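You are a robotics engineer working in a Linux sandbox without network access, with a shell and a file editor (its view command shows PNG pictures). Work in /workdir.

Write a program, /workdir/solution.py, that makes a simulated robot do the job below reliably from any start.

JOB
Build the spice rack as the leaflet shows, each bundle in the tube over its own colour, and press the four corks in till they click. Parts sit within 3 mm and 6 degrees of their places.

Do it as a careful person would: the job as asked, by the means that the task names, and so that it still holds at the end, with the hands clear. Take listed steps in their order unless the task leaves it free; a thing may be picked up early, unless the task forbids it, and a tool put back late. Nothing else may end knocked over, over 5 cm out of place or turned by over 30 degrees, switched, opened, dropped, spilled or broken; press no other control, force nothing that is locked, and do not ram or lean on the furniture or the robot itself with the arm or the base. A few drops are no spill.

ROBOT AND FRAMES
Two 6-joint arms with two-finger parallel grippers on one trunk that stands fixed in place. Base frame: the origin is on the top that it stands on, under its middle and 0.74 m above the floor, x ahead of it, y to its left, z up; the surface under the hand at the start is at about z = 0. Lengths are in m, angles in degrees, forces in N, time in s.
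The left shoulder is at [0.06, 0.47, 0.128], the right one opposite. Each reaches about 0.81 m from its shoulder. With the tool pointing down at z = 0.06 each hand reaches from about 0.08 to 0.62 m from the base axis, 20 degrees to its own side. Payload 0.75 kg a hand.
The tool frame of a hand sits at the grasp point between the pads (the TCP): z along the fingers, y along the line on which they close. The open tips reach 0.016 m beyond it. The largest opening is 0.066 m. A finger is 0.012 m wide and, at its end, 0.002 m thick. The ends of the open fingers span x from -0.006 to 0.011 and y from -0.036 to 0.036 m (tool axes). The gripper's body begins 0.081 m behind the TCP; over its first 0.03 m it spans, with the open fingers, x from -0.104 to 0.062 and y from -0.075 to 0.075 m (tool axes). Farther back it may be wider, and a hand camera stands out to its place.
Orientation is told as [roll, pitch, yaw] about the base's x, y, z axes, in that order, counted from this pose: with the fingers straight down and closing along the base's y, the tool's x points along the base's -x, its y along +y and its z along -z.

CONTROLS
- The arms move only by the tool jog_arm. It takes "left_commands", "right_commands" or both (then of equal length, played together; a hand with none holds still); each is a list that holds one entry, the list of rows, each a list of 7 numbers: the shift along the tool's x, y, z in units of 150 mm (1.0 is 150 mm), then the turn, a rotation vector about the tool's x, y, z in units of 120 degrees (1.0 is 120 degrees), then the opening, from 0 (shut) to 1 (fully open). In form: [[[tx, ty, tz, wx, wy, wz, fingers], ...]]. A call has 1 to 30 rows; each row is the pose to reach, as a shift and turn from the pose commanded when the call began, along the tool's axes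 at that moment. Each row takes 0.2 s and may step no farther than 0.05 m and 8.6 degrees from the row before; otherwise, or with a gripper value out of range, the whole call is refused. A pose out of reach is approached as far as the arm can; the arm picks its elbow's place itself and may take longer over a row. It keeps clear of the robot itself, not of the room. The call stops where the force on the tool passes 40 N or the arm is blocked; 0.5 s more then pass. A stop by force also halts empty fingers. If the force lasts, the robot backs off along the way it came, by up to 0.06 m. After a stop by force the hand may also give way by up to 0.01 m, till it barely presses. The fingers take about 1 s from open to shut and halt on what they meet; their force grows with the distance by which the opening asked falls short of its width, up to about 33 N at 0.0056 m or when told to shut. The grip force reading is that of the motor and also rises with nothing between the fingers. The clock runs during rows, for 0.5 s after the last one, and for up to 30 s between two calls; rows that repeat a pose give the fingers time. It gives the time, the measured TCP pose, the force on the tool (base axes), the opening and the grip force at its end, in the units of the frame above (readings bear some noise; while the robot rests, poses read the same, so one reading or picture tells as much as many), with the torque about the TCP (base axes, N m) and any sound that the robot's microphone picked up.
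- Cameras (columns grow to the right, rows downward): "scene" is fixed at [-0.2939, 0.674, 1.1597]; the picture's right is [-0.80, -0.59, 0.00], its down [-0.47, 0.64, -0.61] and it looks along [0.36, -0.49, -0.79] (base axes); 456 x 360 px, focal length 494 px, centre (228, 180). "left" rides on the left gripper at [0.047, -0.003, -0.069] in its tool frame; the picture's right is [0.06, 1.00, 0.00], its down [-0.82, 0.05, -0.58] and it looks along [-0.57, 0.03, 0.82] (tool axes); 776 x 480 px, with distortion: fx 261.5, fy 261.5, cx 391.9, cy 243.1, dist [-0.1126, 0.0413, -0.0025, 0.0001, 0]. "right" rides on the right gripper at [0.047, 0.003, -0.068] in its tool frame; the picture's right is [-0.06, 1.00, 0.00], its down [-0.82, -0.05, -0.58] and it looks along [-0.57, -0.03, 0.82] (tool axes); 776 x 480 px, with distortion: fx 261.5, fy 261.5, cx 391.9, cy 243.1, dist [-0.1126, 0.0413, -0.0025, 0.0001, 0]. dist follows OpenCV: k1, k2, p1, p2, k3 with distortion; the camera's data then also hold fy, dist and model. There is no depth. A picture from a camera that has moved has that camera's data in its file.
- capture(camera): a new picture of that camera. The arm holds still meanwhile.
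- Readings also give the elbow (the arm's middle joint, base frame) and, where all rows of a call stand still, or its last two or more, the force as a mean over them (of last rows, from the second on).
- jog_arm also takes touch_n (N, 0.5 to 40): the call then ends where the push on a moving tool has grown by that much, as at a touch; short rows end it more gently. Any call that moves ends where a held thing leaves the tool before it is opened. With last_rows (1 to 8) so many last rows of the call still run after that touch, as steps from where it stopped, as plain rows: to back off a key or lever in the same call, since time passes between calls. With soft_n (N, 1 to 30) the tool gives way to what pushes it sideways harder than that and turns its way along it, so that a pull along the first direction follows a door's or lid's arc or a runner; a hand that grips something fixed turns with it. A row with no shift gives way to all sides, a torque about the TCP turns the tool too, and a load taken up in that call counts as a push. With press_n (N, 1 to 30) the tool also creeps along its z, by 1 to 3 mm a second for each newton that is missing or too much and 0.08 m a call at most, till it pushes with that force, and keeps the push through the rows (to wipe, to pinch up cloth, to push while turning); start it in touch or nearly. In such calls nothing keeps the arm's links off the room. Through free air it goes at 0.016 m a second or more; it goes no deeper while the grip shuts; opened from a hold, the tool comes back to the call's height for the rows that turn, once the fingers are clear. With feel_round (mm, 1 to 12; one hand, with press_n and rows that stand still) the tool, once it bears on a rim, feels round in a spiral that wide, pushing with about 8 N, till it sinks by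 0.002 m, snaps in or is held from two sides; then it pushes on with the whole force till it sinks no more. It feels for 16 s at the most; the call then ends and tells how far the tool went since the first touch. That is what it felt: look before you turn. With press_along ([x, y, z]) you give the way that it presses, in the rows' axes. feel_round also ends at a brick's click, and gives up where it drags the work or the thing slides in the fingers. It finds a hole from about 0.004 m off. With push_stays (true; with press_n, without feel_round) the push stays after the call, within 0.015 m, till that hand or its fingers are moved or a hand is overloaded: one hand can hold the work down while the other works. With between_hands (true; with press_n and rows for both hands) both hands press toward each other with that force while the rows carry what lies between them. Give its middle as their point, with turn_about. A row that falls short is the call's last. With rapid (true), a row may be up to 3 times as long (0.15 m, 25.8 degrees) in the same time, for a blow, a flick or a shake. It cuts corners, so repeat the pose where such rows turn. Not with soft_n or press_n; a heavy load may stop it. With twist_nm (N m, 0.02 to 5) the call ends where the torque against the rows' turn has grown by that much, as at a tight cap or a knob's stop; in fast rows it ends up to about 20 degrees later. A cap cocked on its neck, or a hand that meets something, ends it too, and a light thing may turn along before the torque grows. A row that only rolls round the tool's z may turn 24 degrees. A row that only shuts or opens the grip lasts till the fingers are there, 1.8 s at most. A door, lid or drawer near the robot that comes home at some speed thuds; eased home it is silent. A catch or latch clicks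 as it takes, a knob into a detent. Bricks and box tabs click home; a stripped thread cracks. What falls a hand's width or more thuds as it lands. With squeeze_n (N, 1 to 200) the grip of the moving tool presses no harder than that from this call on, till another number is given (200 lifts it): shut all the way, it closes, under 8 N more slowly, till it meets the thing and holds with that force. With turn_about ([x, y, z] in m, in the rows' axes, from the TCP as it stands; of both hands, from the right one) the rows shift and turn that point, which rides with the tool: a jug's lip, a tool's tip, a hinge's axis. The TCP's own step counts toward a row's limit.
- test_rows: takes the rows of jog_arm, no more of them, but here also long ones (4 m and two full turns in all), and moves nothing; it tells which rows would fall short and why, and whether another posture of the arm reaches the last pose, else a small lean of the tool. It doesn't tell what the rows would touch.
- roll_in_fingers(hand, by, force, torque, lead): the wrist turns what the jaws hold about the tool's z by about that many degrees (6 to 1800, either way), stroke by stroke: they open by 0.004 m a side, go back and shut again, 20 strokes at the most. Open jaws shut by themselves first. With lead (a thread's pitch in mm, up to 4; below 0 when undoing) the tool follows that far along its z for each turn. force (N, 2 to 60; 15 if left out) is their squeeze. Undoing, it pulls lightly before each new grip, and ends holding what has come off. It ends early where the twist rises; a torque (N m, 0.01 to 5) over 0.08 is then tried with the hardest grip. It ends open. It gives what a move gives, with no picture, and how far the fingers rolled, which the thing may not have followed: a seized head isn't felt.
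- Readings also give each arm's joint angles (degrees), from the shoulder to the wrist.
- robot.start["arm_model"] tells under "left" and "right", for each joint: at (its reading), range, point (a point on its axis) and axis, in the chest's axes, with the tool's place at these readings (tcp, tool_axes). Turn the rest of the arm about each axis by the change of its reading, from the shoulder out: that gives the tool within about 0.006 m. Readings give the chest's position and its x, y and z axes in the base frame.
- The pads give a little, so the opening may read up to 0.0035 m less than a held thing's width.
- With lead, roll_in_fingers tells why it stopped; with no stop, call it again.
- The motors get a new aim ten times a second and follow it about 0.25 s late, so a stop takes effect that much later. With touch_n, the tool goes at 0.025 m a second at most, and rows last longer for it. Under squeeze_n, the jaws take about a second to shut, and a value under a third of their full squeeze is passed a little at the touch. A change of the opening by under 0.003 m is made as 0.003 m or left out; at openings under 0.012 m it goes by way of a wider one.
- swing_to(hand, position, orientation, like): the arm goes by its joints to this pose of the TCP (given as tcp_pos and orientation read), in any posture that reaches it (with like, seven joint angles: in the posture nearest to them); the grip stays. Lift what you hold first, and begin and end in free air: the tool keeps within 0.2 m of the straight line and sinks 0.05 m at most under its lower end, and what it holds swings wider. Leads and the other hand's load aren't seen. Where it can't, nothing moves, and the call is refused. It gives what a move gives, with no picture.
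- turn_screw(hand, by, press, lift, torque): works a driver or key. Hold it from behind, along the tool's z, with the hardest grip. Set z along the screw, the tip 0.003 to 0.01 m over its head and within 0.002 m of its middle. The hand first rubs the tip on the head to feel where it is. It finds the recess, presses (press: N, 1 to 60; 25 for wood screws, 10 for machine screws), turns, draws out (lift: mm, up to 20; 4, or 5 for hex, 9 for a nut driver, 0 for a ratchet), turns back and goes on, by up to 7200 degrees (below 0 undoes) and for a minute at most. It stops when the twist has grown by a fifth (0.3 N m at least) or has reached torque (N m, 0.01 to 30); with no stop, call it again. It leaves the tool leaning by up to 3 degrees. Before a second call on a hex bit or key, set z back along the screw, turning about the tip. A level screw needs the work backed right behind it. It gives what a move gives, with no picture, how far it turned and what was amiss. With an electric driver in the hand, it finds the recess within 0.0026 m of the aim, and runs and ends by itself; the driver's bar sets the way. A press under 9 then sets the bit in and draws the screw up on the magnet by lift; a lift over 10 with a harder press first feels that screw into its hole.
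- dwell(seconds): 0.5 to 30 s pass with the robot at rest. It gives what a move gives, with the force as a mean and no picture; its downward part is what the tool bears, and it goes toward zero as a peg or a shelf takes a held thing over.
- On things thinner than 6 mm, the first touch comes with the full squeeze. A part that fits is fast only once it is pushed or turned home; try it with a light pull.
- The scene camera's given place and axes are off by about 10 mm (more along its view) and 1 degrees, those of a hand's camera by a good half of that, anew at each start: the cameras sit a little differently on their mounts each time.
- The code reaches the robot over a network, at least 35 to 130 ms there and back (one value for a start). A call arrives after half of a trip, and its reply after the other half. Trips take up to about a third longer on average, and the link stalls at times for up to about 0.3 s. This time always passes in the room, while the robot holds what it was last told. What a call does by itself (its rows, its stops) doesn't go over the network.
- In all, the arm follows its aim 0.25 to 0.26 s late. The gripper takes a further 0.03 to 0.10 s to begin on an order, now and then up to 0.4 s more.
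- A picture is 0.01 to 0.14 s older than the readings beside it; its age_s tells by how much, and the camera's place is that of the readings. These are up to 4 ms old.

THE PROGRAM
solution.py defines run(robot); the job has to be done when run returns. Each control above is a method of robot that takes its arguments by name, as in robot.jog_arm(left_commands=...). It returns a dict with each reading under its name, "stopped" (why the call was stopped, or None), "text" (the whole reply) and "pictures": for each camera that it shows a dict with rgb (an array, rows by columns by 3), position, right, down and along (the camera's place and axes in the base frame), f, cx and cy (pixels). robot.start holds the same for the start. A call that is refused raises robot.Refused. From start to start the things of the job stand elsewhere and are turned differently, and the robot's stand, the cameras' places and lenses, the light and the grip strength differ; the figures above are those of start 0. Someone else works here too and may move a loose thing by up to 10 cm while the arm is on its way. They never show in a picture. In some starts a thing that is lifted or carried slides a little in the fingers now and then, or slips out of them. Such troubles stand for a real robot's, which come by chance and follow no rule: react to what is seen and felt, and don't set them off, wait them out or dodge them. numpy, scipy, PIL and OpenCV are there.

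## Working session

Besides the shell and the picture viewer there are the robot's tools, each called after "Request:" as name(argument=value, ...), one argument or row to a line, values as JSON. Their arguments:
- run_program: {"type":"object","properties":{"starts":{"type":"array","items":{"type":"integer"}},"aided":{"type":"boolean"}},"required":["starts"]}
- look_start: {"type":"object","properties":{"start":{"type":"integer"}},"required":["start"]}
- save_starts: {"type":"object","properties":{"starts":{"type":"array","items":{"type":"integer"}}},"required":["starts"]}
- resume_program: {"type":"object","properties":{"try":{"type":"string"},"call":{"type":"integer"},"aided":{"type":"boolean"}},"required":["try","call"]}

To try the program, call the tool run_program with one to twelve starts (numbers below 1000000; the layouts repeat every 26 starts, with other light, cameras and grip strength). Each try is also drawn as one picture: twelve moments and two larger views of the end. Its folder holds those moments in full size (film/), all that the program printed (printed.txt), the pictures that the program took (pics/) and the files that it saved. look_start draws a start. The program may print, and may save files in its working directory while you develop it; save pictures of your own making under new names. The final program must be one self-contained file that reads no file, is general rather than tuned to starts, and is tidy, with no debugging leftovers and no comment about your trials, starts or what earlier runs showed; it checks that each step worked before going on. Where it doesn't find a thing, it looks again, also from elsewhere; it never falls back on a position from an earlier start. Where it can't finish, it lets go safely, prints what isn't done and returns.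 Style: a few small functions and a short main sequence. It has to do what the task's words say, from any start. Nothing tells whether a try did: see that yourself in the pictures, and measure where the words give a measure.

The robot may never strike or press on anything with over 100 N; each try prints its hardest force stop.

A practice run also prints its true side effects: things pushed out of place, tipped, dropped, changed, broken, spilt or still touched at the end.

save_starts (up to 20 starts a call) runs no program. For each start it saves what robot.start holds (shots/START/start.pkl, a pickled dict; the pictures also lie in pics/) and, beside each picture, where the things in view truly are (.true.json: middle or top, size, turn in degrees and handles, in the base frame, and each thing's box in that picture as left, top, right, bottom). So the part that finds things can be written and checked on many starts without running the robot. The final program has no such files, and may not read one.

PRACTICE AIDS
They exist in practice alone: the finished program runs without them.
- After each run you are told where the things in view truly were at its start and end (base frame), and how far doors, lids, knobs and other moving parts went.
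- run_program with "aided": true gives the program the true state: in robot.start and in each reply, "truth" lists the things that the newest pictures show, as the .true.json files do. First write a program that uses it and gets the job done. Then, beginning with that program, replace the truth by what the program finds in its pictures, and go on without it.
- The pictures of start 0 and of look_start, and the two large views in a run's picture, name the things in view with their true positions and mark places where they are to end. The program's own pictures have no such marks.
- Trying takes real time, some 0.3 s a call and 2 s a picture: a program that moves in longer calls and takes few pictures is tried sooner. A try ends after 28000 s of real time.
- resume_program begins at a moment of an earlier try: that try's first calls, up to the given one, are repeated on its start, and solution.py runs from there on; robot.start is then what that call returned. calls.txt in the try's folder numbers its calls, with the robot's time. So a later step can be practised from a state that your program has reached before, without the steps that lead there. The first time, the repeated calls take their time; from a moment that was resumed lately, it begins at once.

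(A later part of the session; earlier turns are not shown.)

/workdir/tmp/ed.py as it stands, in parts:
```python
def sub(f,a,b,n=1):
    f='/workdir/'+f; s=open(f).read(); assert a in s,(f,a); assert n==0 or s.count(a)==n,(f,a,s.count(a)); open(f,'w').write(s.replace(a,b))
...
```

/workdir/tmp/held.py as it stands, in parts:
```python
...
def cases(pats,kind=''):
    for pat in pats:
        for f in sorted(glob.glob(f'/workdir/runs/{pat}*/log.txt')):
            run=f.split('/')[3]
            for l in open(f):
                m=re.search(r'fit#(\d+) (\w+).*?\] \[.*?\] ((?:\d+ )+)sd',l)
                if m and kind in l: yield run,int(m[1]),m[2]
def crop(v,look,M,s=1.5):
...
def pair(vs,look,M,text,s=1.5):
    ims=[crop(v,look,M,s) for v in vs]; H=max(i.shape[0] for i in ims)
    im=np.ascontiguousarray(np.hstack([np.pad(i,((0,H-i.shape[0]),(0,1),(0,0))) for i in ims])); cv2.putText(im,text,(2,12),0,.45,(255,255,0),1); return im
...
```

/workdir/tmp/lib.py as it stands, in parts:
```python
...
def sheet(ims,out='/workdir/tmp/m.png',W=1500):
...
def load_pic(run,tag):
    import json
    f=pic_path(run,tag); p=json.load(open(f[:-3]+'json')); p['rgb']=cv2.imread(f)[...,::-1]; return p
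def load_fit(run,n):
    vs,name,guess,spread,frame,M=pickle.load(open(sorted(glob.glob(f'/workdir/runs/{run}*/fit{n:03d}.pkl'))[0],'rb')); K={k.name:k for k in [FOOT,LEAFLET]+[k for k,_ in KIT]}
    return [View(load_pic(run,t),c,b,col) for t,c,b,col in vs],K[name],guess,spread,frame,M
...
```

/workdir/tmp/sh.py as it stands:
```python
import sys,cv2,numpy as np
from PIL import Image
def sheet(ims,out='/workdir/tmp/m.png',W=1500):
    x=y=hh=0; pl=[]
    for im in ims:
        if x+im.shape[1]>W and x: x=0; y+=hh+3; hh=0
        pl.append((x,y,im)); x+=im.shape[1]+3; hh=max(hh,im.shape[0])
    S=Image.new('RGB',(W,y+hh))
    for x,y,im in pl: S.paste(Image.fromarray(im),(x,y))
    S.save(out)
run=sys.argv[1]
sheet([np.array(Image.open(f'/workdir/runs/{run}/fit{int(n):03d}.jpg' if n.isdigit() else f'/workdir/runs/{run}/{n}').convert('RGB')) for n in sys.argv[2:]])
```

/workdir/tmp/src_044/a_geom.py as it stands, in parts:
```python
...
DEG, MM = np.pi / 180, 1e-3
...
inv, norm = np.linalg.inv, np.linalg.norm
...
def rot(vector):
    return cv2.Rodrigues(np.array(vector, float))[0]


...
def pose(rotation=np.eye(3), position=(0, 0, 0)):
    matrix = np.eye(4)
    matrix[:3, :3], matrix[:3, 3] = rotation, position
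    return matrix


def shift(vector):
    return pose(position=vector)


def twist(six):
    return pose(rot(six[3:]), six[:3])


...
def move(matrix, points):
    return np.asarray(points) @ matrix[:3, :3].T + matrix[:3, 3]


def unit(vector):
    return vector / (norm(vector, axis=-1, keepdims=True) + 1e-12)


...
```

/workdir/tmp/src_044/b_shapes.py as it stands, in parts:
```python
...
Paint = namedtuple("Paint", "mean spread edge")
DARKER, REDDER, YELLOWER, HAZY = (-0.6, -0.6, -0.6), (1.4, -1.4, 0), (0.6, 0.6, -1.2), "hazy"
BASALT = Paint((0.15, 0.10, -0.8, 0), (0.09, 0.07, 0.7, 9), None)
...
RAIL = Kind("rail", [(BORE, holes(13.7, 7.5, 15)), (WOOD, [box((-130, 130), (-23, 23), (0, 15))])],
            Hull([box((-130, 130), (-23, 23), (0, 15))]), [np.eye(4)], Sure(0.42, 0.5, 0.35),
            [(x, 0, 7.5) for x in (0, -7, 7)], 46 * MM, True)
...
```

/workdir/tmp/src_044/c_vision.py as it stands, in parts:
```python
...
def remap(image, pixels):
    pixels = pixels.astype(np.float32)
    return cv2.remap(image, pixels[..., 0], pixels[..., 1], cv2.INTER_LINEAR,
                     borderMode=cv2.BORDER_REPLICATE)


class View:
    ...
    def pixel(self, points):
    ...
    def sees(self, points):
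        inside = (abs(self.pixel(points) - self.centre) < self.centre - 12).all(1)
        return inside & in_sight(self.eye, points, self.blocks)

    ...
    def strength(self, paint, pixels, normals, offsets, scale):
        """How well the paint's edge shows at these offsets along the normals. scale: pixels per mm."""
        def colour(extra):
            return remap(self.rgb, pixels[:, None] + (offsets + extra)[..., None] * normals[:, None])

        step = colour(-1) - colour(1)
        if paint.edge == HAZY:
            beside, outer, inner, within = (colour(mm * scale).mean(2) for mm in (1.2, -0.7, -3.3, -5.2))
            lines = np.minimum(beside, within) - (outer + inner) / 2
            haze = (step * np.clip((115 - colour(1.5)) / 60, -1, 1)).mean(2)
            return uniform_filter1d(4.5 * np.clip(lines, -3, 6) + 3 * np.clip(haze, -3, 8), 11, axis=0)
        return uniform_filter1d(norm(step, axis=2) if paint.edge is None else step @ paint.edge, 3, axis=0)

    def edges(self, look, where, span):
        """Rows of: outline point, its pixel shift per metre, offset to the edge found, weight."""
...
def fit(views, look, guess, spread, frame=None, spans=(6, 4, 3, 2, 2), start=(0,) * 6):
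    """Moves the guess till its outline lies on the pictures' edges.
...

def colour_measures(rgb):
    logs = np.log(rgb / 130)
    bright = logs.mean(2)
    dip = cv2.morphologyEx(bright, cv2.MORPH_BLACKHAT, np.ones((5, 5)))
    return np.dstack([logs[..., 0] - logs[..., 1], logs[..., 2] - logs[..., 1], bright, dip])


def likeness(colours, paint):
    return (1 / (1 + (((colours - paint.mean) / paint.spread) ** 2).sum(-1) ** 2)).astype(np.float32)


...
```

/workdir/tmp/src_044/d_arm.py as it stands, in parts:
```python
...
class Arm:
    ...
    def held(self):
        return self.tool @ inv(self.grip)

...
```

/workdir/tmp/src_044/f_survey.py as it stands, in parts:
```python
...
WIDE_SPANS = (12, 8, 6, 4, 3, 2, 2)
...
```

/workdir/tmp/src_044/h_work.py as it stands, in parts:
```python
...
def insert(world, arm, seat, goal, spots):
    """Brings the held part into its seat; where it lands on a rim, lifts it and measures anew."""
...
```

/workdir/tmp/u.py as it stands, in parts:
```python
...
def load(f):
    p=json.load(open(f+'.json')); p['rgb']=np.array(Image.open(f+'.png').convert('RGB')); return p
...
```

```bash
cd /workdir && python - <<'E'
import sys; sys.path.insert(0,'tmp')
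print(open('tmp/ed.py').read())
E
python - <<'E'
import re
p='/workdir/src/c_vision.py'; s=open(p).read()
s=s.replace('''        return uniform_filter1d(norm(step, axis=2) if paint.edge is None else step @ paint.edge, 3, axis=0)
''','''        if paint.edge == OWN:
            inner, outer = (likeness(colour_logs(colour(extra)), paint) for extra in (-2.5, 2.5))
            return uniform_filter1d(norm(step, axis=2) * np.clip(3 * (inner - outer), 0, 1), 3, axis=0)
        return uniform_filter1d(norm(step, axis=2) if paint.edge is None else step @ paint.edge, 3, axis=0)
''')
s=s.replace('''def colour_measures(rgb):
    logs = np.log(rgb / 130)
    bright = logs.mean(2)
    dip = cv2.morphologyEx(bright, cv2.MORPH_BLACKHAT, np.ones((5, 5)))
    return np.dstack([logs[..., 0] - logs[..., 1], logs[..., 2] - logs[..., 1], bright, dip])


def likeness(colours, paint):
    return (1 / (1 + (((colours - paint.mean) / paint.spread) ** 2).sum(-1) ** 2)).astype(np.float32)
''','''def colour_logs(rgb):
    return np.log(rgb / 130) @ np.array([[1, 0, 1 / 3], [-1, -1, 1 / 3], [0, 1, 1 / 3]], np.float32)


def colour_measures(rgb):
    logs = colour_logs(rgb)
    return np.dstack([logs, cv2.morphologyEx(logs[..., 2], cv2.MORPH_BLACKHAT, np.ones((5, 5)))])


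def likeness(colours, paint):
    count = colours.shape[-1]
    return (1 / (1 + (((colours - paint.mean[:count]) / paint.spread[:count]) ** 2).sum(-1) ** 2)).astype(np.float32)
''')
open(p,'w').write(s)
p='/workdir/src/b_shapes.py'; s=open(p).read()
s=s.replace('''DARKER, REDDER, YELLOWER, HAZY = (-0.6, -0.6, -0.6), (1.4, -1.4, 0), (0.6, 0.6, -1.2), "hazy"''','''DARKER, REDDER, YELLOWER, HAZY, OWN = (-0.6, -0.6, -0.6), (1.4, -1.4, 0), (0.6, 0.6, -1.2), "hazy", "own"''')
open(p,'w').write(s)
E
cd tmp && cat > held2.py <<'E'
from held import *
def own(look): return [(p if p.edge==HAZY or p.mean is None else p._replace(edge=OWN),x) for p,x in look]
def meas(vs,look,tool,grip,swivels=(0,3,-3,6,-6,10,-10,15,-15),good=.75,spans=WIDE_SPANS[1:]):
    fits=[]
    for sw in swivels:
        fits.append(fit(vs,look,tool@pose(rot(Y*sw*DEG))@inv(grip),(3,2,3,2,4,2),tool,spans))
        if max(f.score for f in fits)>good: break
    return max(fits,key=lambda f:f.score),fits
def dist(kind,A,B):
    z=kind.hull.skin[:,2].max(); P=[[0,0,0],[0,0,z]] if kind is not RAIL else [[-.11,0,0],[.11,0,0]]
    return norm(move(A,P)-move(B,P),axis=1).max()*1000
if __name__=='__main__':
    out=[];ims=[]
    for run,n,name in cases(['040','044'],sys.argv[1]):
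        vs,kind,guess,tool,_,M=load_fit(run,n); grip=inv(guess)@tool
        f,fits=meas(vs,own(kind.look),tool,grip,good=2); d=dist(kind,f.pose,M); d0=dist(kind,f.pose,fits[0].pose)
        out.append((f.score,d,d0,sum(dist(kind,f.pose,g.pose)<1.5 for g in fits),max([g.score for g in fits if dist(kind,f.pose,g.pose)>4],default=0)))
        if d>2 or d0>2 or f.score<.45: print(run,n,name,'%.2f old-new %.1f first-best %.1f'%(f.score,d,d0),[round(g.score*100) for g in fits]); ims.append(pair(vs,kind.look,f.pose,f'{run[2:3]+run[9:]}#{n}',1))
    print(np.percentile(out,[0,5,50,95,100],axis=0).T)
    if ims: sheet(ims)
E
time python held2.py bundle
```

```text
def sub(f,a,b,n=1):
    f='/workdir/'+f; s=open(f).read(); assert a in s,(f,a); assert n==0 or s.count(a)==n,(f,a,s.count(a)); open(f,'w').write(s.replace(a,b))
def between(f,a,b,new):
    f='/workdir/'+f; s=open(f).read(); i=s.index(a); j=s.index(b,i) if b else len(s); open(f,'w').write(s[:i]+new+s[j:])
Traceback (most recent call last):
  File "/workdir/tmp/held2.py", line 15, in <module>
    vs,kind,guess,tool,_,M=load_fit(run,n); grip=inv(guess)@tool
                                                 ~~~~~~~~~~^~~~~
ValueError: matmul: Input operand 1 has a mismatch in its core dimension 0, with gufunc signature (n?,k),(k,m?)->(n?,m?) (size 6 is different from 4)

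real	0m0.680s
user	0m0.787s
sys	0m0.083s
```

View /workdir/tmp/m.png

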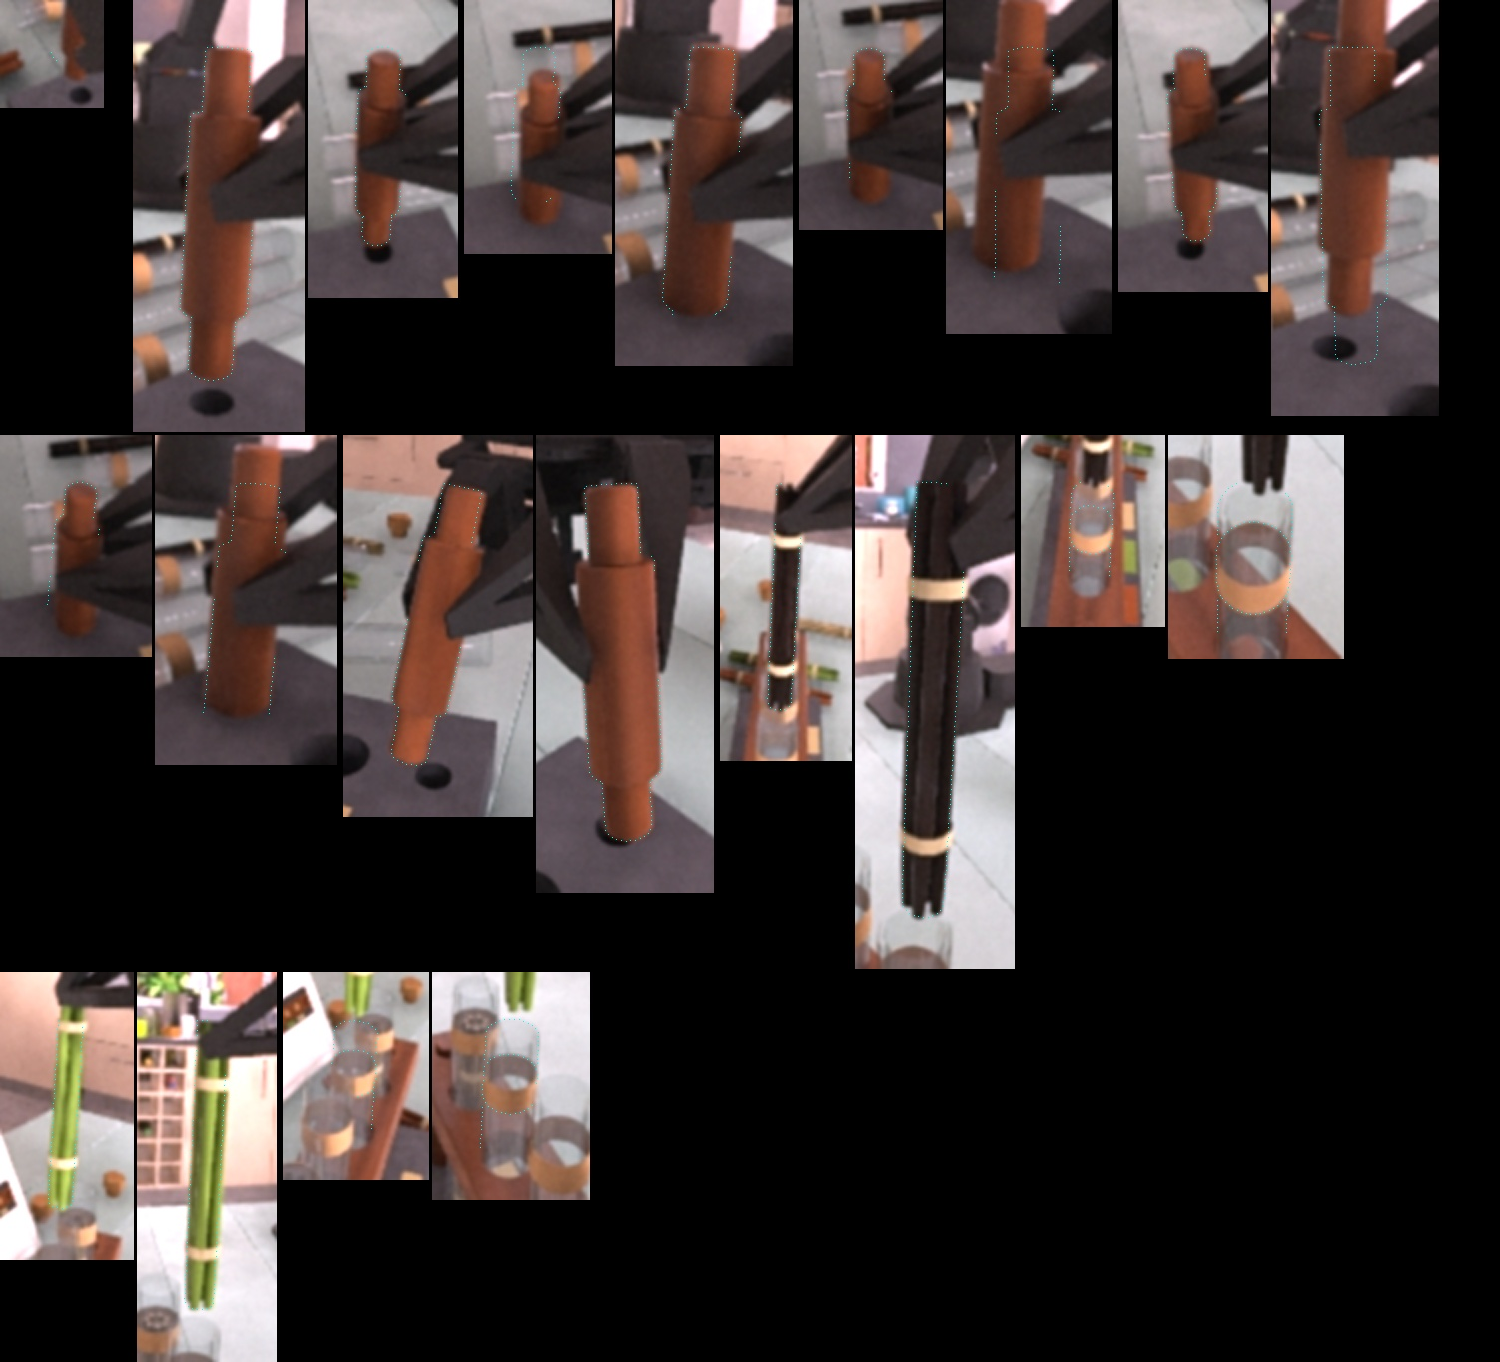

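```bash
cd /workdir/tmp && python - <<'E'
from ed import *
sub('tmp/held.py',"""                if m and kind in l: yield run,int(m[1]),m[2]""","""                if '] plan ' in l: zxg=[np.array(re.search(k+r' \\[(.*?)\\]',l)[1].split(),float) for k in('toolz','toolx','grip')]
                if m and kind in l: TOOL[run,int(m[1])]=zxg; yield run,int(m[1]),m[2]
TOOL={}
def load_held(run,n):
    vs,kind,guess,_,_,M=load_fit(run,n); z,x,g=TOOL[run,n]; z=unit(z); y=unit(np.cross(z,x))
    return vs,kind,guess,pose(np.c_[np.cross(y,z),y,z],move(guess,g/1000)),M""")
sub('tmp/held2.py',"vs,kind,guess,tool,_,M=load_fit(run,n)","vs,kind,guess,tool,M=load_held(run,n)")
E
rm m.png; time python held2.py bundle
```

```text
040_start3 99 vetiver 0.74 old-new 5.2 first-best 0.8 [71, 73, 74, 73, 74, 50, 73, 40, 29]
044_start5 101 vanilla 0.55 old-new 0.4 first-best 2.6 [52, 52, 52, 52, 52, 55, 52, 18, 37]
044_start5 109 vanilla 0.54 old-new 2.3 first-best 0.1 [54, 54, 53, 54, 54, 53, 53, 18, 44]
044_start7 99 lemongrass 0.50 old-new 38.7 first-best 2.8 [43, 43, 44, 42, 41, 33, 50, 29, 36]
044_start7 107 vetiver 0.64 old-new 13.0 first-best 0.2 [63, 64, 64, 64, 57, 46, 46, 19, 33]
044_start7 111 vetiver 0.65 old-new 12.9 first-best 18.7 [38, 38, 65, 37, 65, 39, 65, 45, 53]
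044_start7 115 vetiver 0.72 old-new 13.5 first-best 17.5 [50, 50, 36, 51, 72, 50, 71, 24, 49]
044_start7 119 vetiver 0.65 old-new 13.1 first-best 19.1 [35, 36, 35, 45, 65, 44, 63, 48, 51]
044_start7 123 vetiver 0.62 old-new 12.9 first-best 16.9 [47, 47, 39, 47, 62, 47, 61, 37, 46]
044_start7 127 vetiver 0.65 old-new 12.3 first-best 23.1 [36, 49, 65, 49, 65, 49, 65, 22, 53]
044_start7 131 vetiver 0.67 old-new 14.3 first-best 17.5 [49, 50, 40, 50, 65, 23, 66, 12, 67]
044_start7 135 vetiver 0.70 old-new 12.7 first-best 17.8 [40, 40, 39, 40, 68, 37, 70, 19, 69]
044_start7 140 vetiver 0.58 old-new 30.3 first-best 2.2 [54, 53, 53, 58, 45, 58, 33, 23, 37]
044_start8 111 vetiver 0.65 old-new 2.0 first-best 0.0 [65, 64, 63, 45, 63, 47, 44, 32, 42]
[[ 0.48  0.52  0.65  0.84  0.86]
 [ 0.02  0.1   0.53 13.12 38.75]
 [ 0.    0.    0.13 17.56 23.11]
 [ 1.    2.    6.    8.    9.  ]
 [ 0.    0.12  0.38  0.53  0.7 ]]
real	0m19.633s
user	0m20.500s
sys	0m0.224s
```

View /workdir/tmp/m.png

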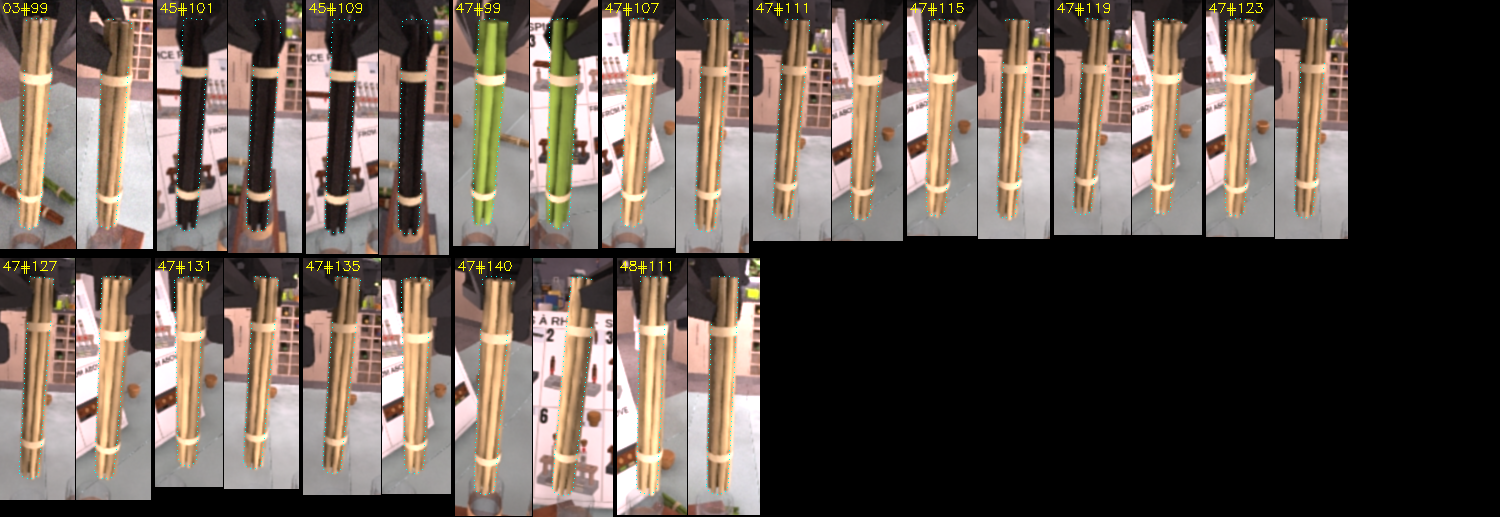

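```bash
cd /workdir/tmp && cat > held3.py <<'E'
from held2 import *
def vscore(vs,look,M,tol):
    out=[]
    for v in vs:
        r=v.edges(look,M,3); out.append((r[:,7]*(abs(r[:,6])<tol)).sum()/max(len(r),30))
    return out
rng=np.random.default_rng(0)
for kd in sys.argv[1:]:
    good=[];bad=[];miss=0;tot=0;ims=[]
    for run,n,name in list(cases(['040','044'],kd))[::2 if kd=='cork' else 1]:
        vs,kind,guess,tool,M=load_held(run,n); look=own(kind.look)
        f,fits=meas(vs,look,tool,inv(guess)@tool,good=2); d=dist(kind,f.pose,M)
        if d>2 or f.score<.5: ims.append(pair(vs,kind.look,f.pose,f'{run[2:3]+run[9:]}#{n} {f.score:.2f}',1))
        ref=f.pose; tool=shift(move(ref@inv(guess),tool[:3,3])-tool[:3,3])@tool
        g=inv(ref)@tool@twist(np.r_[rng.normal(0,(2,1,2))*MM,rng.normal(0,(1,6,1))*DEG])
        f2,fits2=meas(vs,look,tool,g,good=2); tot+=1; miss+=dist(kind,f2.pose,ref)>2
        row=lambda h:[h.score,min(vscore(vs,look,h.pose,.9)),min(vscore(vs,look,h.pose,1.5))]
        good.append(row(f)); w=[row(h) for h in fits+fits2 if dist(kind,h.pose,ref)>4]
        if w: bad.append(np.max(w,0))
    print(kd,'miss',miss,'/',tot); print(' good',*np.percentile(good,[0,5,20,50],axis=0).T); print(' bad ',*np.percentile(bad,[50,80,95,100],axis=0).T)
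    if ims: sheet(ims,f'/workdir/tmp/m_{kd}.png')
E
export OMP_NUM_THREADS=1 OPENBLAS_NUM_THREADS=1; (python held3.py bundle post rail > o1.txt &  python held3.py tube cork > o2.txt; wait); cat o1.txt o2.txt; python - <<'E'
from PIL import Image
import glob
ims=[Image.open(f) for f in glob.glob('/workdir/tmp/m_*.png') if 'bundle' not in f]
S=Image.new('RGB',(1500,sum(i.height for i in ims))); y=0
for i in ims: S.paste(i,(0,y)); y+=i.height
S.save('/workdir/tmp/m.png')
E
```

```text
bundle miss 4 / 78
 good [0.48 0.52 0.56 0.65] [0.32 0.46 0.5  0.55] [0.52 0.57 0.7  0.75]
 bad  [0.41 0.5  0.62 0.81] [0.21 0.3  0.39 0.77] [0.29 0.43 0.61 0.84]
post miss 8 / 60
 good [0.   0.54 0.81 0.88] [0.   0.15 0.68 0.82] [0.   0.15 0.81 0.9 ]
 bad  [0.52 0.69 0.8  0.81] [0.4  0.57 0.72 0.74] [0.49 0.68 0.78 0.79]
rail miss 0 / 37
 good [0.61 0.64 0.75 0.86] [0.06 0.41 0.64 0.77] [0.11 0.75 0.84 0.9 ]
 bad  [0.25 0.41 0.73 0.73] [0.15 0.2  0.5  0.64] [0.23 0.29 0.74 0.77]
tube miss 7 / 68
 good [0.44 0.52 0.58 0.63] [0.29 0.35 0.45 0.5 ] [0.31 0.41 0.49 0.57]
 bad  [0.42 0.5  0.61 0.7 ] [0.26 0.36 0.47 0.57] [0.32 0.43 0.52 0.65]
cork miss 7 / 58
 good [0.45 0.52 0.77 0.92] [0.2  0.27 0.4  0.62] [0.23 0.3  0.43 0.73]
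 bad  [0.67 0.77 0.83 0.9 ] [0.4  0.49 0.6  0.65] [0.5  0.71 0.76 0.84]
```

View /workdir/tmp/m.png

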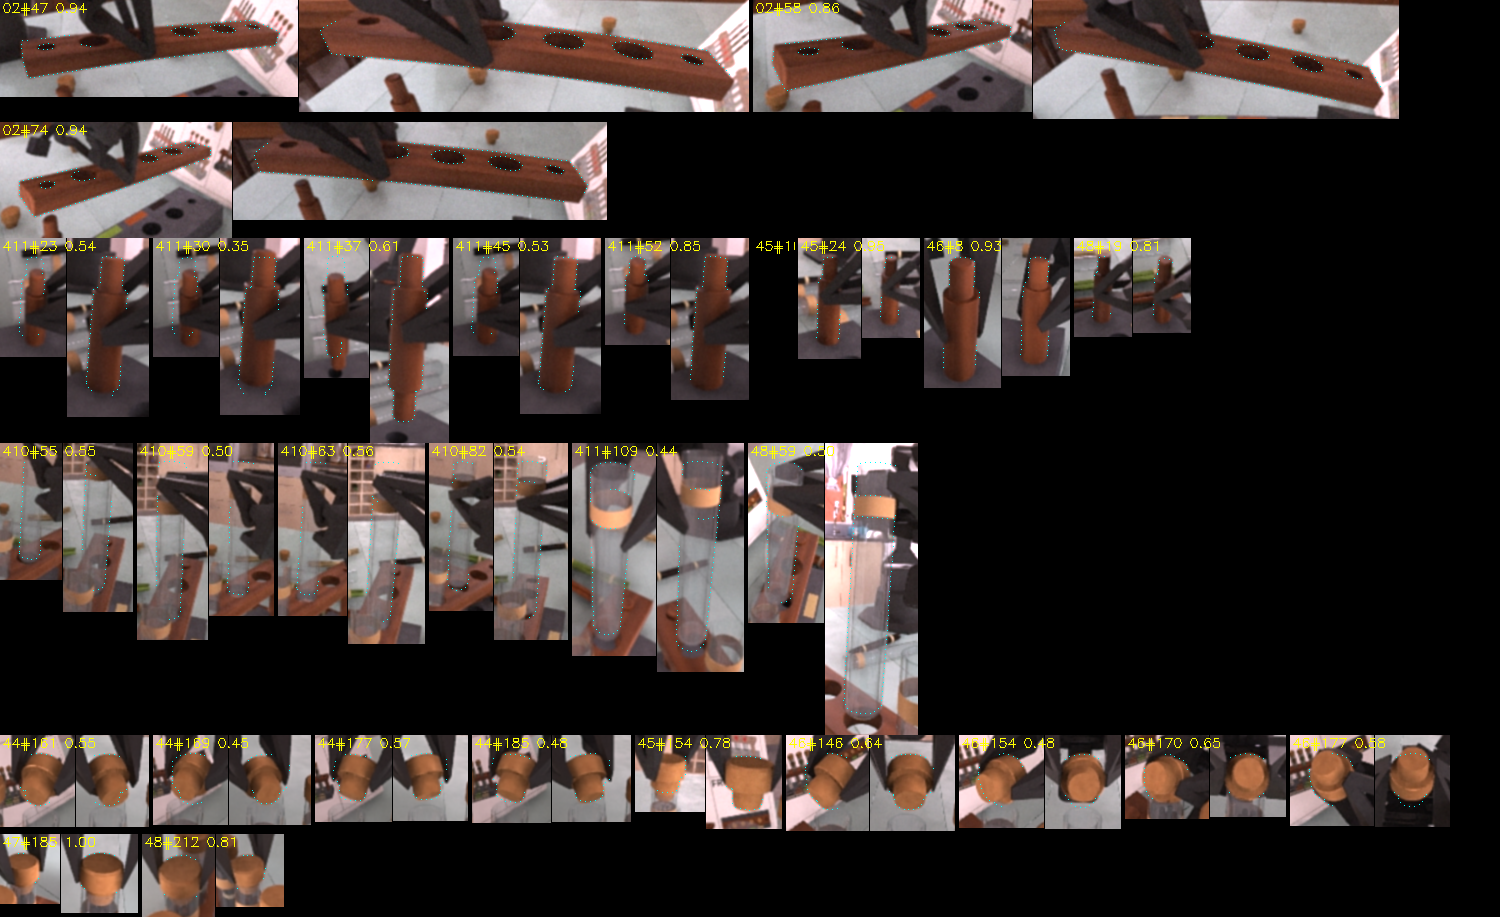

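```bash
cd /workdir && grep "fit#\(1[3-9]\|2[0-9]\|3[0-7]\) " runs/044_start11/log.txt | sed 's/ sd.*//' | cut -c1-110; python tmp/sh.py 044_start11 17 18 21 22; python - <<'E'
import re,glob,numpy as np
R=[]
for f in glob.glob('/workdir/runs/04[04]*/log.txt'):
    for l in open(f):
        if m:=re.search(r'fit#(\d+) foot (\S+) d \[(.*?)\] \[(.*?)\]',l):
            R.append((float(m[2]),np.linalg.norm(np.array(m[3].split(),float)),np.linalg.norm(np.array(m[4].split(),float)),f[14:25],m[1]))
A=np.array([r[:3] for r in R]); print(len(A)); print(np.percentile(A,[1,5,20,50,80,95,99,100],axis=0).T.round(2))
print([r for r in R if r[0]>.65 and (r[2]>.9 or r[1]>2.5)])
E
```

```text
[167|384]   fit#13 foot 0.98 d [0.  0.1 0.2] [-0.  -0.   0.1] 
[167|384]   fit#14 foot 0.84 d [ 2.7 -2.2  5.3] [-1.  -0.4  0.1] 
[167|384]   fit#15 post 0.92 d [-0.4 -0.9  0.8] [-0.2  0.1 -0. ] 92
[167|384]   fit#16 foot 0.91 d [0.  0.  0.1] [ 0.  -0.3  0. ] 
[174|403]   fit#17 foot 0.92 d [ 1.5 -0.9  1.1] [-0.2 -0.1  0.2] 
[174|403]   fit#18 foot 0.98 d [-0.4  0.4 -0.4] [0.3 0.1 0. ] 
[174|403]   fit#19 post 0.92 d [ 1.1 -0.  -0.1] [ 0.1 -0.9 -0. ] 92
[174|403]   fit#20 foot 0.95 d [0. 0. 0.] [ 0. -0.  0.] 
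[181|422]   fit#21 foot 0.98 d [ 0.  -0.   0.1] [ 0.  -0.   0.1] 
[181|422]   fit#22 foot 0.47 d [-0.6 -2.9  1.4] [-0.9  0.2  0. ] 
[181|422]   fit#23 post 0.57 d [ 3.2 -5.4  6.5] [ 0.1 -1.5 -0.4] 41 38 36 57 33 46 34 41 24
[186|430]   fit#24 foot 0.91 d [ 1.1 -1.2  0.6] [-0.1 -0.   0.2] 
[186|431]   fit#25 foot 0.95 d [-0.8  0.4 -1. ] [0.5 0.2 0.1] 
[186|431]   fit#26 post 0.86 d [-3.5  4.  -7.6] [0.2 1.2 0.4] 61 86
[186|431]   fit#27 foot 0.94 d [-0. -0. -0.] [ 0.  0. -0.] 
[193|449]   fit#28 foot 0.97 d [ 0.1 -0.1  0. ] [ 0.  -0.   0.1] 
[193|449]   fit#29 foot 0.28 d [-1.6  1.8  2.2] [ 0.1  0.6 -0.4] 
[193|450]   fit#30 post 0.34 d [-2.6 -0.2 -2.9] [ 0.9  1.6 -0.2] 34 34 32 34 31 34 24 22 20
[198|458]   fit#31 foot 0.92 d [ 1.5 -1.6  1. ] [-0.2 -0.1  0.2] 
[198|458]   fit#32 foot 0.99 d [-0.2  0.3 -0.3] [0.2 0.  0.1] 
[198|458]   fit#33 post 0.89 d [2.3 1.8 4. ] [ 0.1 -1.5  0.2] 89
[198|458]   fit#34 foot 0.95 d [-0. -0. -0.] [ 0. -0. -0.] 
[205|475]   fit#35 foot 0.97 d [0.1 0.1 0.3] [-0.  -0.1  0.1] 
[205|475]   fit#36 foot 0.28 d [-1.   1.   1.3] [-0.7  0.4 -0.7] 
[205|476]   fit#37 post 0.44 d [-4.9 -6.5 -8.5] [ 1.7  3.3 -1. ] 41 44 40 44 37 33 41 22 22
1060
[[0.   0.   0.6  0.86 0.98 1.   1.   1.  ]
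 [0.   0.   0.14 0.36 0.71 1.14 2.18 6.53]
 [0.   0.   0.   0.14 0.22 0.32 0.67 1.1 ]]
[(0.84, np.float64(6.34192399828317), np.float64(1.0816653826391966), '044_start11', '14'), (0.94, np.float64(3.4842502780368694), np.float64(1.0816653826391966), '044_start11', '47'), (0.67, np.float64(5.124451190127583), np.float64(0.9110433579144299), '044_start11', '51')]
```

View /workdir/tmp/m.png

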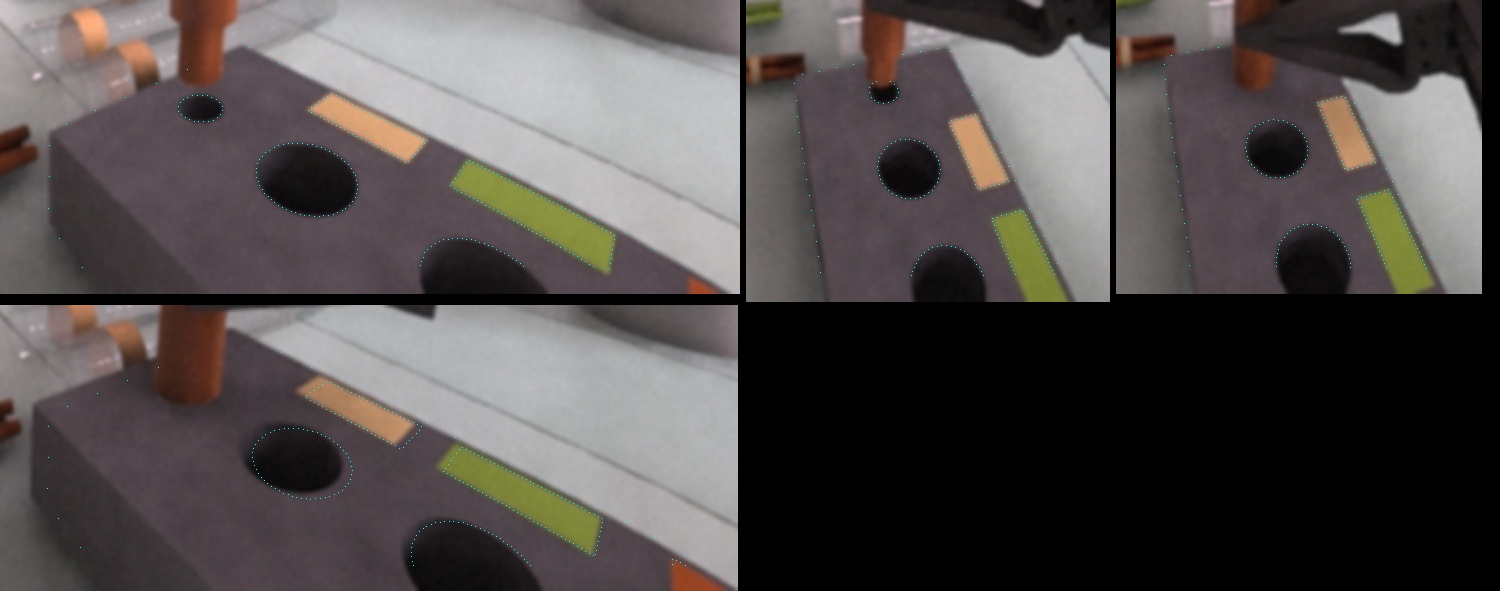

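```bash
cd /workdir/tmp && python - <<'E'
from held import *
run='044_start11'
tags=[re.search(r'view (\S+)',l)[1] for l in open(f'../runs/{run}/log.txt') if '  view' in l]
tags=[t for t in tags if 160<int(t[:3])<240]
prev=None
for t in tags:
    p=pickle.load(open(f'../runs/{run}/p{t}.pkl','rb')); print(t,np.array(p['position'])*1000,p.get('age_s'))
E
sed -n '176,186p' ../runs/044_start11/calls.txt; grep -n "^\[1[78][0-9]|" ../runs/044_start11/log.txt | grep -v "glide\|fit#" | cut -c1-200; grep -n "def reply\|capture" ../dbg/*.py | head -5
```

```text
165_left [376.1  83.8 251.1] 0.037
167_left [437.3  15.8 135.9] 0.016
172_left [438.5  15.7 136.5] 0.024
174_left [377.5  82.3 252.3] 0.022
179_left [375.   83.9 251. ] 0.015
181_left [437.4  15.6 135.9] 0.023
184_left [438.1  15.4 137.9] 0.026
186_left [377.7  82.5 252.2] 0.024
191_left [375.6  83.8 251. ] 0.026
193_left [437.9  15.5 136. ] 0.024
196_left [438.2  15.  137.6] 0.041
198_left [377.4  82.5 252.3] 0.039
203_left [375.3  83.6 251. ] 0.031
205_left [437.6  15.6 135.8] 0.016
213_left [438.6  15.5 136.1] 0.022
216_left [376.   82.8 250.1] 0.028
221_left [375.1  83.6 251.8] 0.028
223_left [437.2  15.2 135.7] 0.026
226_left [438.6  15.  138.2] 0.013
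228_left [378.   82.5 251.8] 0.041
234_left [375.4  83.9 251. ] 0.031
236_left [437.4  15.6 135.8] 0.013
176 294.5 s jog_arm
177 296.0 s jog_arm
178 297.2 s jog_arm
179 297.2 s capture
180 298.9 s swing_to
181 299.0 s capture
182 301.2 s jog_arm
183 302.3 s jog_arm
184 302.4 s capture
185 304.1 s swing_to
186 304.1 s capture
58:[172|400]   view 172_left
59:[174|403]   view 174_left
65:[176|413] PECK post 20 True [-1.3 -0.5 -2.7]
68:[178|417] LOWER True [-0.4 -0.6 -0. ]
69:[179|418]   view 179_left
70:[181|422]   view 181_left
76:[184|428]   view 184_left
77:[186|430]   view 186_left
83:[188|441] PECK post 20 True [ 0.3 -2.4 -5.2]
../dbg/cal.py:5:    cap=robot.capture
../dbg/cal.py:8:        r=robot.capture(camera=arm.side); picture=r['pictures'][arm.side]
../dbg/cal2.py:6:        r=robot.capture(camera=arm.side); picture=r['pictures'][arm.side]
../dbg/log.py:93:            if n=='capture':
../dbg/log.py:97:            if n!='capture' and (r['stopped'] or 'press_n' in k or extra): say('  ',n,{a:b for a,b in k.items() if 'commands' not in a},(r['stopped'] or '')[17:90],extra)
```

```bash
cd /workdir/tmp && grep -c thud ../runs/04[04]*/log.txt | tr '\n' ' ' | sed 's#../runs/##g; s#/log.txt##g'; cat > seat.py <<'E'
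from held2 import *
def seated(pats,kind):
    for pat in pats:
        for f in sorted(glob.glob(f'/workdir/runs/{pat}*/log.txt')):
            run=f.split('/')[3]; last=None; before=None
            for l in [*open(f),'] plan ']:
                m=re.search(r'fit#(\d+) (\w+)',l)
                if m and m[2]!='foot':
                    if kind in l and re.search(r'\] \[.*?\] ((?:\d+ )+)sd',l): before=int(m[1])
                    last=int(m[1]) if kind in l and before and before!=int(m[1]) else None
                if '] plan ' in l or 'TROUBLE' in l:
                    if last: yield run,before,last
                    last=before=None
if __name__=='__main__':
    ims=[]
    for kd in ('vanilla','cinnamon','lemongrass','vetiver'):
      for run,b,a in seated(['040','044'],kd):
        vs,kind,guess,_,_,M=load_fit(run,a); vb=load_fit(run,b)[0]
        pts=move(guess,np.array([[x,y,z] for z in range(25,132,3) for x,y in((0,0),(3,0),(-3,0),(0,3),(0,-3))])*MM)
        out=[]
        for v in vs:
            w=min(vb,key=lambda w:norm(w.eye-v.eye)); ok=v.sees(pts)
            if ok.sum()<10: out.append('-'); continue
            ca,cb=(colour_logs(remap(u.rgb,u.pixel(pts[ok])[None]))[0] for u in (v,w))
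            out.append(f"{ok.sum():3d} {np.median(ca,0)} ch {np.median(norm((ca-cb)*(1,1,.3),axis=1)):.2f}")
        sc=fit(vs,[(kind.look[0][0]._replace(edge=OWN),kind.look[0][1])],guess,(2,2,2,2,2,1)).score
        print(run[2:3]+run[9:],kd[:4],'%.2f'%sc,*out)
        if run in('044_start7','044_start8','044_start5'): ims.append(pair(vs,kind.look,guess,run[9:],1.5))
    sheet(ims)
E
python seat.py
```

```text
040_start0:0 040_start1:0 040_start2:0 040_start3:0 044_start10:0 044_start11:0 044_start4:0 044_start5:1 044_start6:0 044_start7:2 044_start8:0 044_start9:0 00 vani 0.18  70 [ 0.18 -0.11 -0.42] ch 0.08  70 [ 0.23 -0.11 -0.72] ch 0.11
01 vani 0.09  23 [ 0.15 -0.02 -0.55] ch 0.07  65 [ 0.16 -0.09 -0.18] ch 0.09
03 vani 0.07  70 [ 0.17 -0.12 -0.35] ch 0.08  70 [ 0.2  -0.08 -0.57] ch 0.10
411 vani 0.14  65 [ 0.26 -0.14 -0.69] ch 0.10  65 [ 0.19 -0.12 -0.32] ch 0.08
44 vani 0.12  70 [ 0.16 -0.11 -0.4 ] ch 0.09  70 [ 0.16 -0.11 -0.58] ch 0.11
45 vani 0.09  52 [ 0.3  -0.16 -0.61] ch 0.06  60 [ 0.19 -0.15 -0.3 ] ch 0.09
46 vani 0.12  65 [ 0.18 -0.12 -0.47] ch 0.16  63 [ 0.18 -0.1  -0.65] ch 0.09
47 vani 0.23  65 [ 0.17 -0.1  -0.28] ch 0.14  70 [ 0.18 -0.12 -0.21] ch 0.10
48 vani 0.13  65 [ 0.21 -0.11 -0.27] ch 0.11  58 [ 0.23 -0.14 -0.56] ch 0.09
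49 vani 0.21  57 [ 0.29 -0.17 -0.53] ch 0.09  67 [ 0.21 -0.15 -0.28] ch 0.09
00 cinn 0.05  44 [ 0.34 -0.24 -0.69] ch 0.07  65 [ 0.31 -0.16 -0.44] ch 0.09
01 cinn 0.05  24 [ 0.17  0.01 -0.65] ch 0.09  65 [ 0.2  -0.1  -0.26] ch 0.09
03 cinn 0.00  30 [ 0.28 -0.12 -0.41] ch 0.06  65 [ 0.28 -0.11 -0.39] ch 0.10
411 cinn 0.02  65 [ 0.32 -0.14 -0.64] ch 0.13  65 [ 0.35 -0.16 -0.42] ch 0.11
44 cinn 0.08  65 [ 0.22 -0.13 -0.57] ch 0.14  65 [ 0.26 -0.14 -0.48] ch 0.08
45 cinn 0.01  55 [ 0.32 -0.19 -0.45] ch 0.09  35 [ 0.32 -0.23 -0.33] ch 0.04
46 cinn 0.09  65 [ 0.22 -0.11 -0.5 ] ch 0.11  65 [ 0.31 -0.14 -0.43] ch 0.06
47 cinn 0.07  70 [ 0.22 -0.1  -0.48] ch 0.08  70 [ 0.27 -0.13 -0.39] ch 0.11
48 cinn 0.01  54 [ 0.32 -0.14 -0.67] ch 0.13  51 [ 0.28 -0.13 -0.3 ] ch 0.06
49 cinn 0.06  65 [ 0.25 -0.14 -0.31] ch 0.07  65 [ 0.32 -0.15 -0.56] ch 0.09
00 lemo 0.03  70 [ 0.15 -0.21 -0.44] ch 0.15  70 [ 0.16 -0.25 -0.62] ch 0.18
01 lemo 0.04  50 [ 0.16 -0.24 -0.15] ch 0.15  70 [ 0.17 -0.16 -0.49] ch 0.11
03 lemo 0.13  65 [ 0.22 -0.17 -0.29] ch 0.11  73 [ 0.13 -0.24 -0.17] ch 0.15
411 lemo 0.02  65 [ 0.21 -0.21 -0.63] ch 0.14  65 [ 0.18 -0.23 -0.31] ch 0.12
44 lemo 0.06  70 [ 0.13 -0.2  -0.64] ch 0.17  70 [ 0.14 -0.22 -0.5 ] ch 0.13
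45 lemo 0.06  63 [ 0.26 -0.22 -0.48] ch 0.11  65 [ 0.16 -0.24 -0.24] ch 0.11
46 lemo 0.05  65 [ 0.16 -0.17 -0.43] ch 0.10  65 [ 0.17 -0.18 -0.58] ch 0.13
47 lemo 0.00  70 [ 0.18 -0.09 -0.5 ] ch 0.04  70 [ 0.15 -0.01 -0.26] ch 0.02
48 lemo 0.05  65 [ 0.14 -0.15 -0.56] ch 0.15  28 [ 0.16 -0.17 -0.27] ch 0.14
49 lemo 0.02  65 [ 0.16 -0.23 -0.58] ch 0.13  61 [ 0.17 -0.2  -0.49] ch 0.14
00 veti 0.10 -  65 [ 0.19 -0.14 -0.66] ch 0.09
01 veti 0.17  50 [ 0.22 -0.1  -0.59] ch 0.10  65 [ 0.19 -0.09 -0.4 ] ch 0.09
03 veti 0.14  70 [ 0.23 -0.13 -0.35] ch 0.13  70 [ 0.19 -0.15 -0.25] ch 0.14
411 veti 0.12  46 [ 0.29 -0.16 -0.49] ch 0.07  65 [ 0.24 -0.18 -0.17] ch 0.07
44 veti 0.12  65 [ 0.18 -0.17 -0.27] ch 0.17  65 [ 0.22 -0.16 -0.53] ch 0.10
45 veti 0.17  51 [ 0.29 -0.2  -0.35] ch 0.09  65 [ 0.23 -0.17 -0.32] ch 0.07
46 veti 0.20  65 [ 0.21 -0.14 -0.43] ch 0.10  71 [ 0.23 -0.17 -0.33] ch 0.13
47 veti 0.15  67 [ 0.19 -0.01 -0.44] ch 0.02  70 [ 0.15 -0.01 -0.34] ch 0.03
48 veti 0.09  45 [ 0.26 -0.16 -0.51] ch 0.10  53 [ 0.26 -0.2  -0.16] ch 0.09
49 veti 0.12  65 [ 0.25 -0.16 -0.61] ch 0.10  63 [ 0.22 -0.15 -0.31] ch 0.11
```

View /workdir/tmp/m.png

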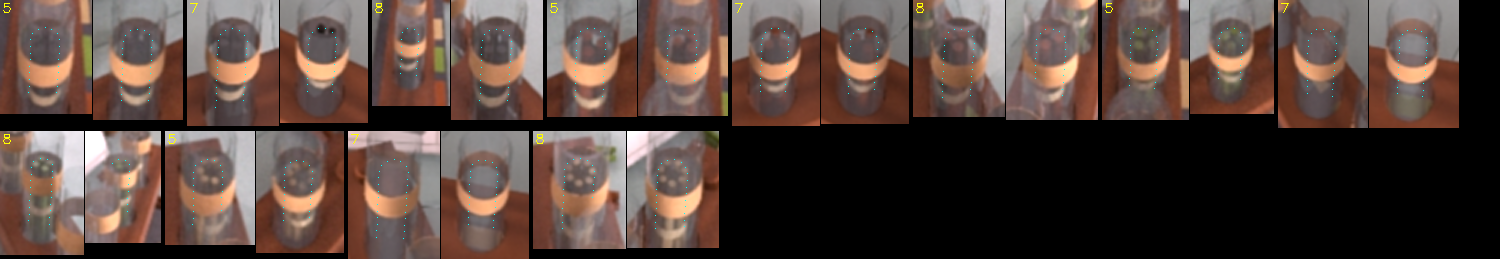

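```bash
cd /workdir/tmp && grep "^\[1[456][0-9]|" ../runs/044_start5/log.txt | grep -v glide | cut -c1-230 | sed -n 2,14p; python - <<'E'
from held import *
sheet([np.ascontiguousarray(load_pic('044_start5',t)['rgb'][::-1,::-1]) for t in ('166_left','168_left')],W=1560)
E
```

```text
[145|353] plan post 110 right cost 4.2 open 37 from [ 185.4 -411.4    9.8] above [  -6.   -2.  137. -162.  -87.   18.] toolz [ 1.9 -6.8 -7.1] toolx [ 1.9 -6.8  7.1] grip [-6.9  0.  68.9]
[149|367]   view 149_right
[149|367]   fit#13 post 0.96 d [-0.2  1.   0.1] [-0.  -0.   0.1]  sd [0.3 0.2 0.2 0.1 0.1 0.1]
[157|379] REFUSED swing_to it found no way there; nothing moved
[157|380] REFUSED swing_to it found no way there; nothing moved
[163|389] lookouts
[165|395] eyes [array([102.3, 167.6, 298. ]), array([124.3, 204.3, 261.6])]
[166|396]   view 166_left
[168|398]   view 168_left
[168|398]   fit#14 foot 0.95 d [-0.1  0.1  0.1] [ 0.1 -0.1  0.1]  sd [1.1 1.  0.7 0.2 0.2 0.1]
[168|398]   fit#15 foot 0.98 d [-0.1  0.   0.4] [0.  0.  0.1]  sd [1.2 1.1 0.6 0.2 0.2 0.1]
[168|398]   fit#16 post 0.10 d [  3.3 -18.9   6.2] [-15.9  -3.5  -0.2] 0 0 0 0 0 0 0 10 0 sd [2.6 1.7 2.7 1.6 2.5 1.9]
[168|398] TROUBLE the post cannot be made out in the fingers
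```

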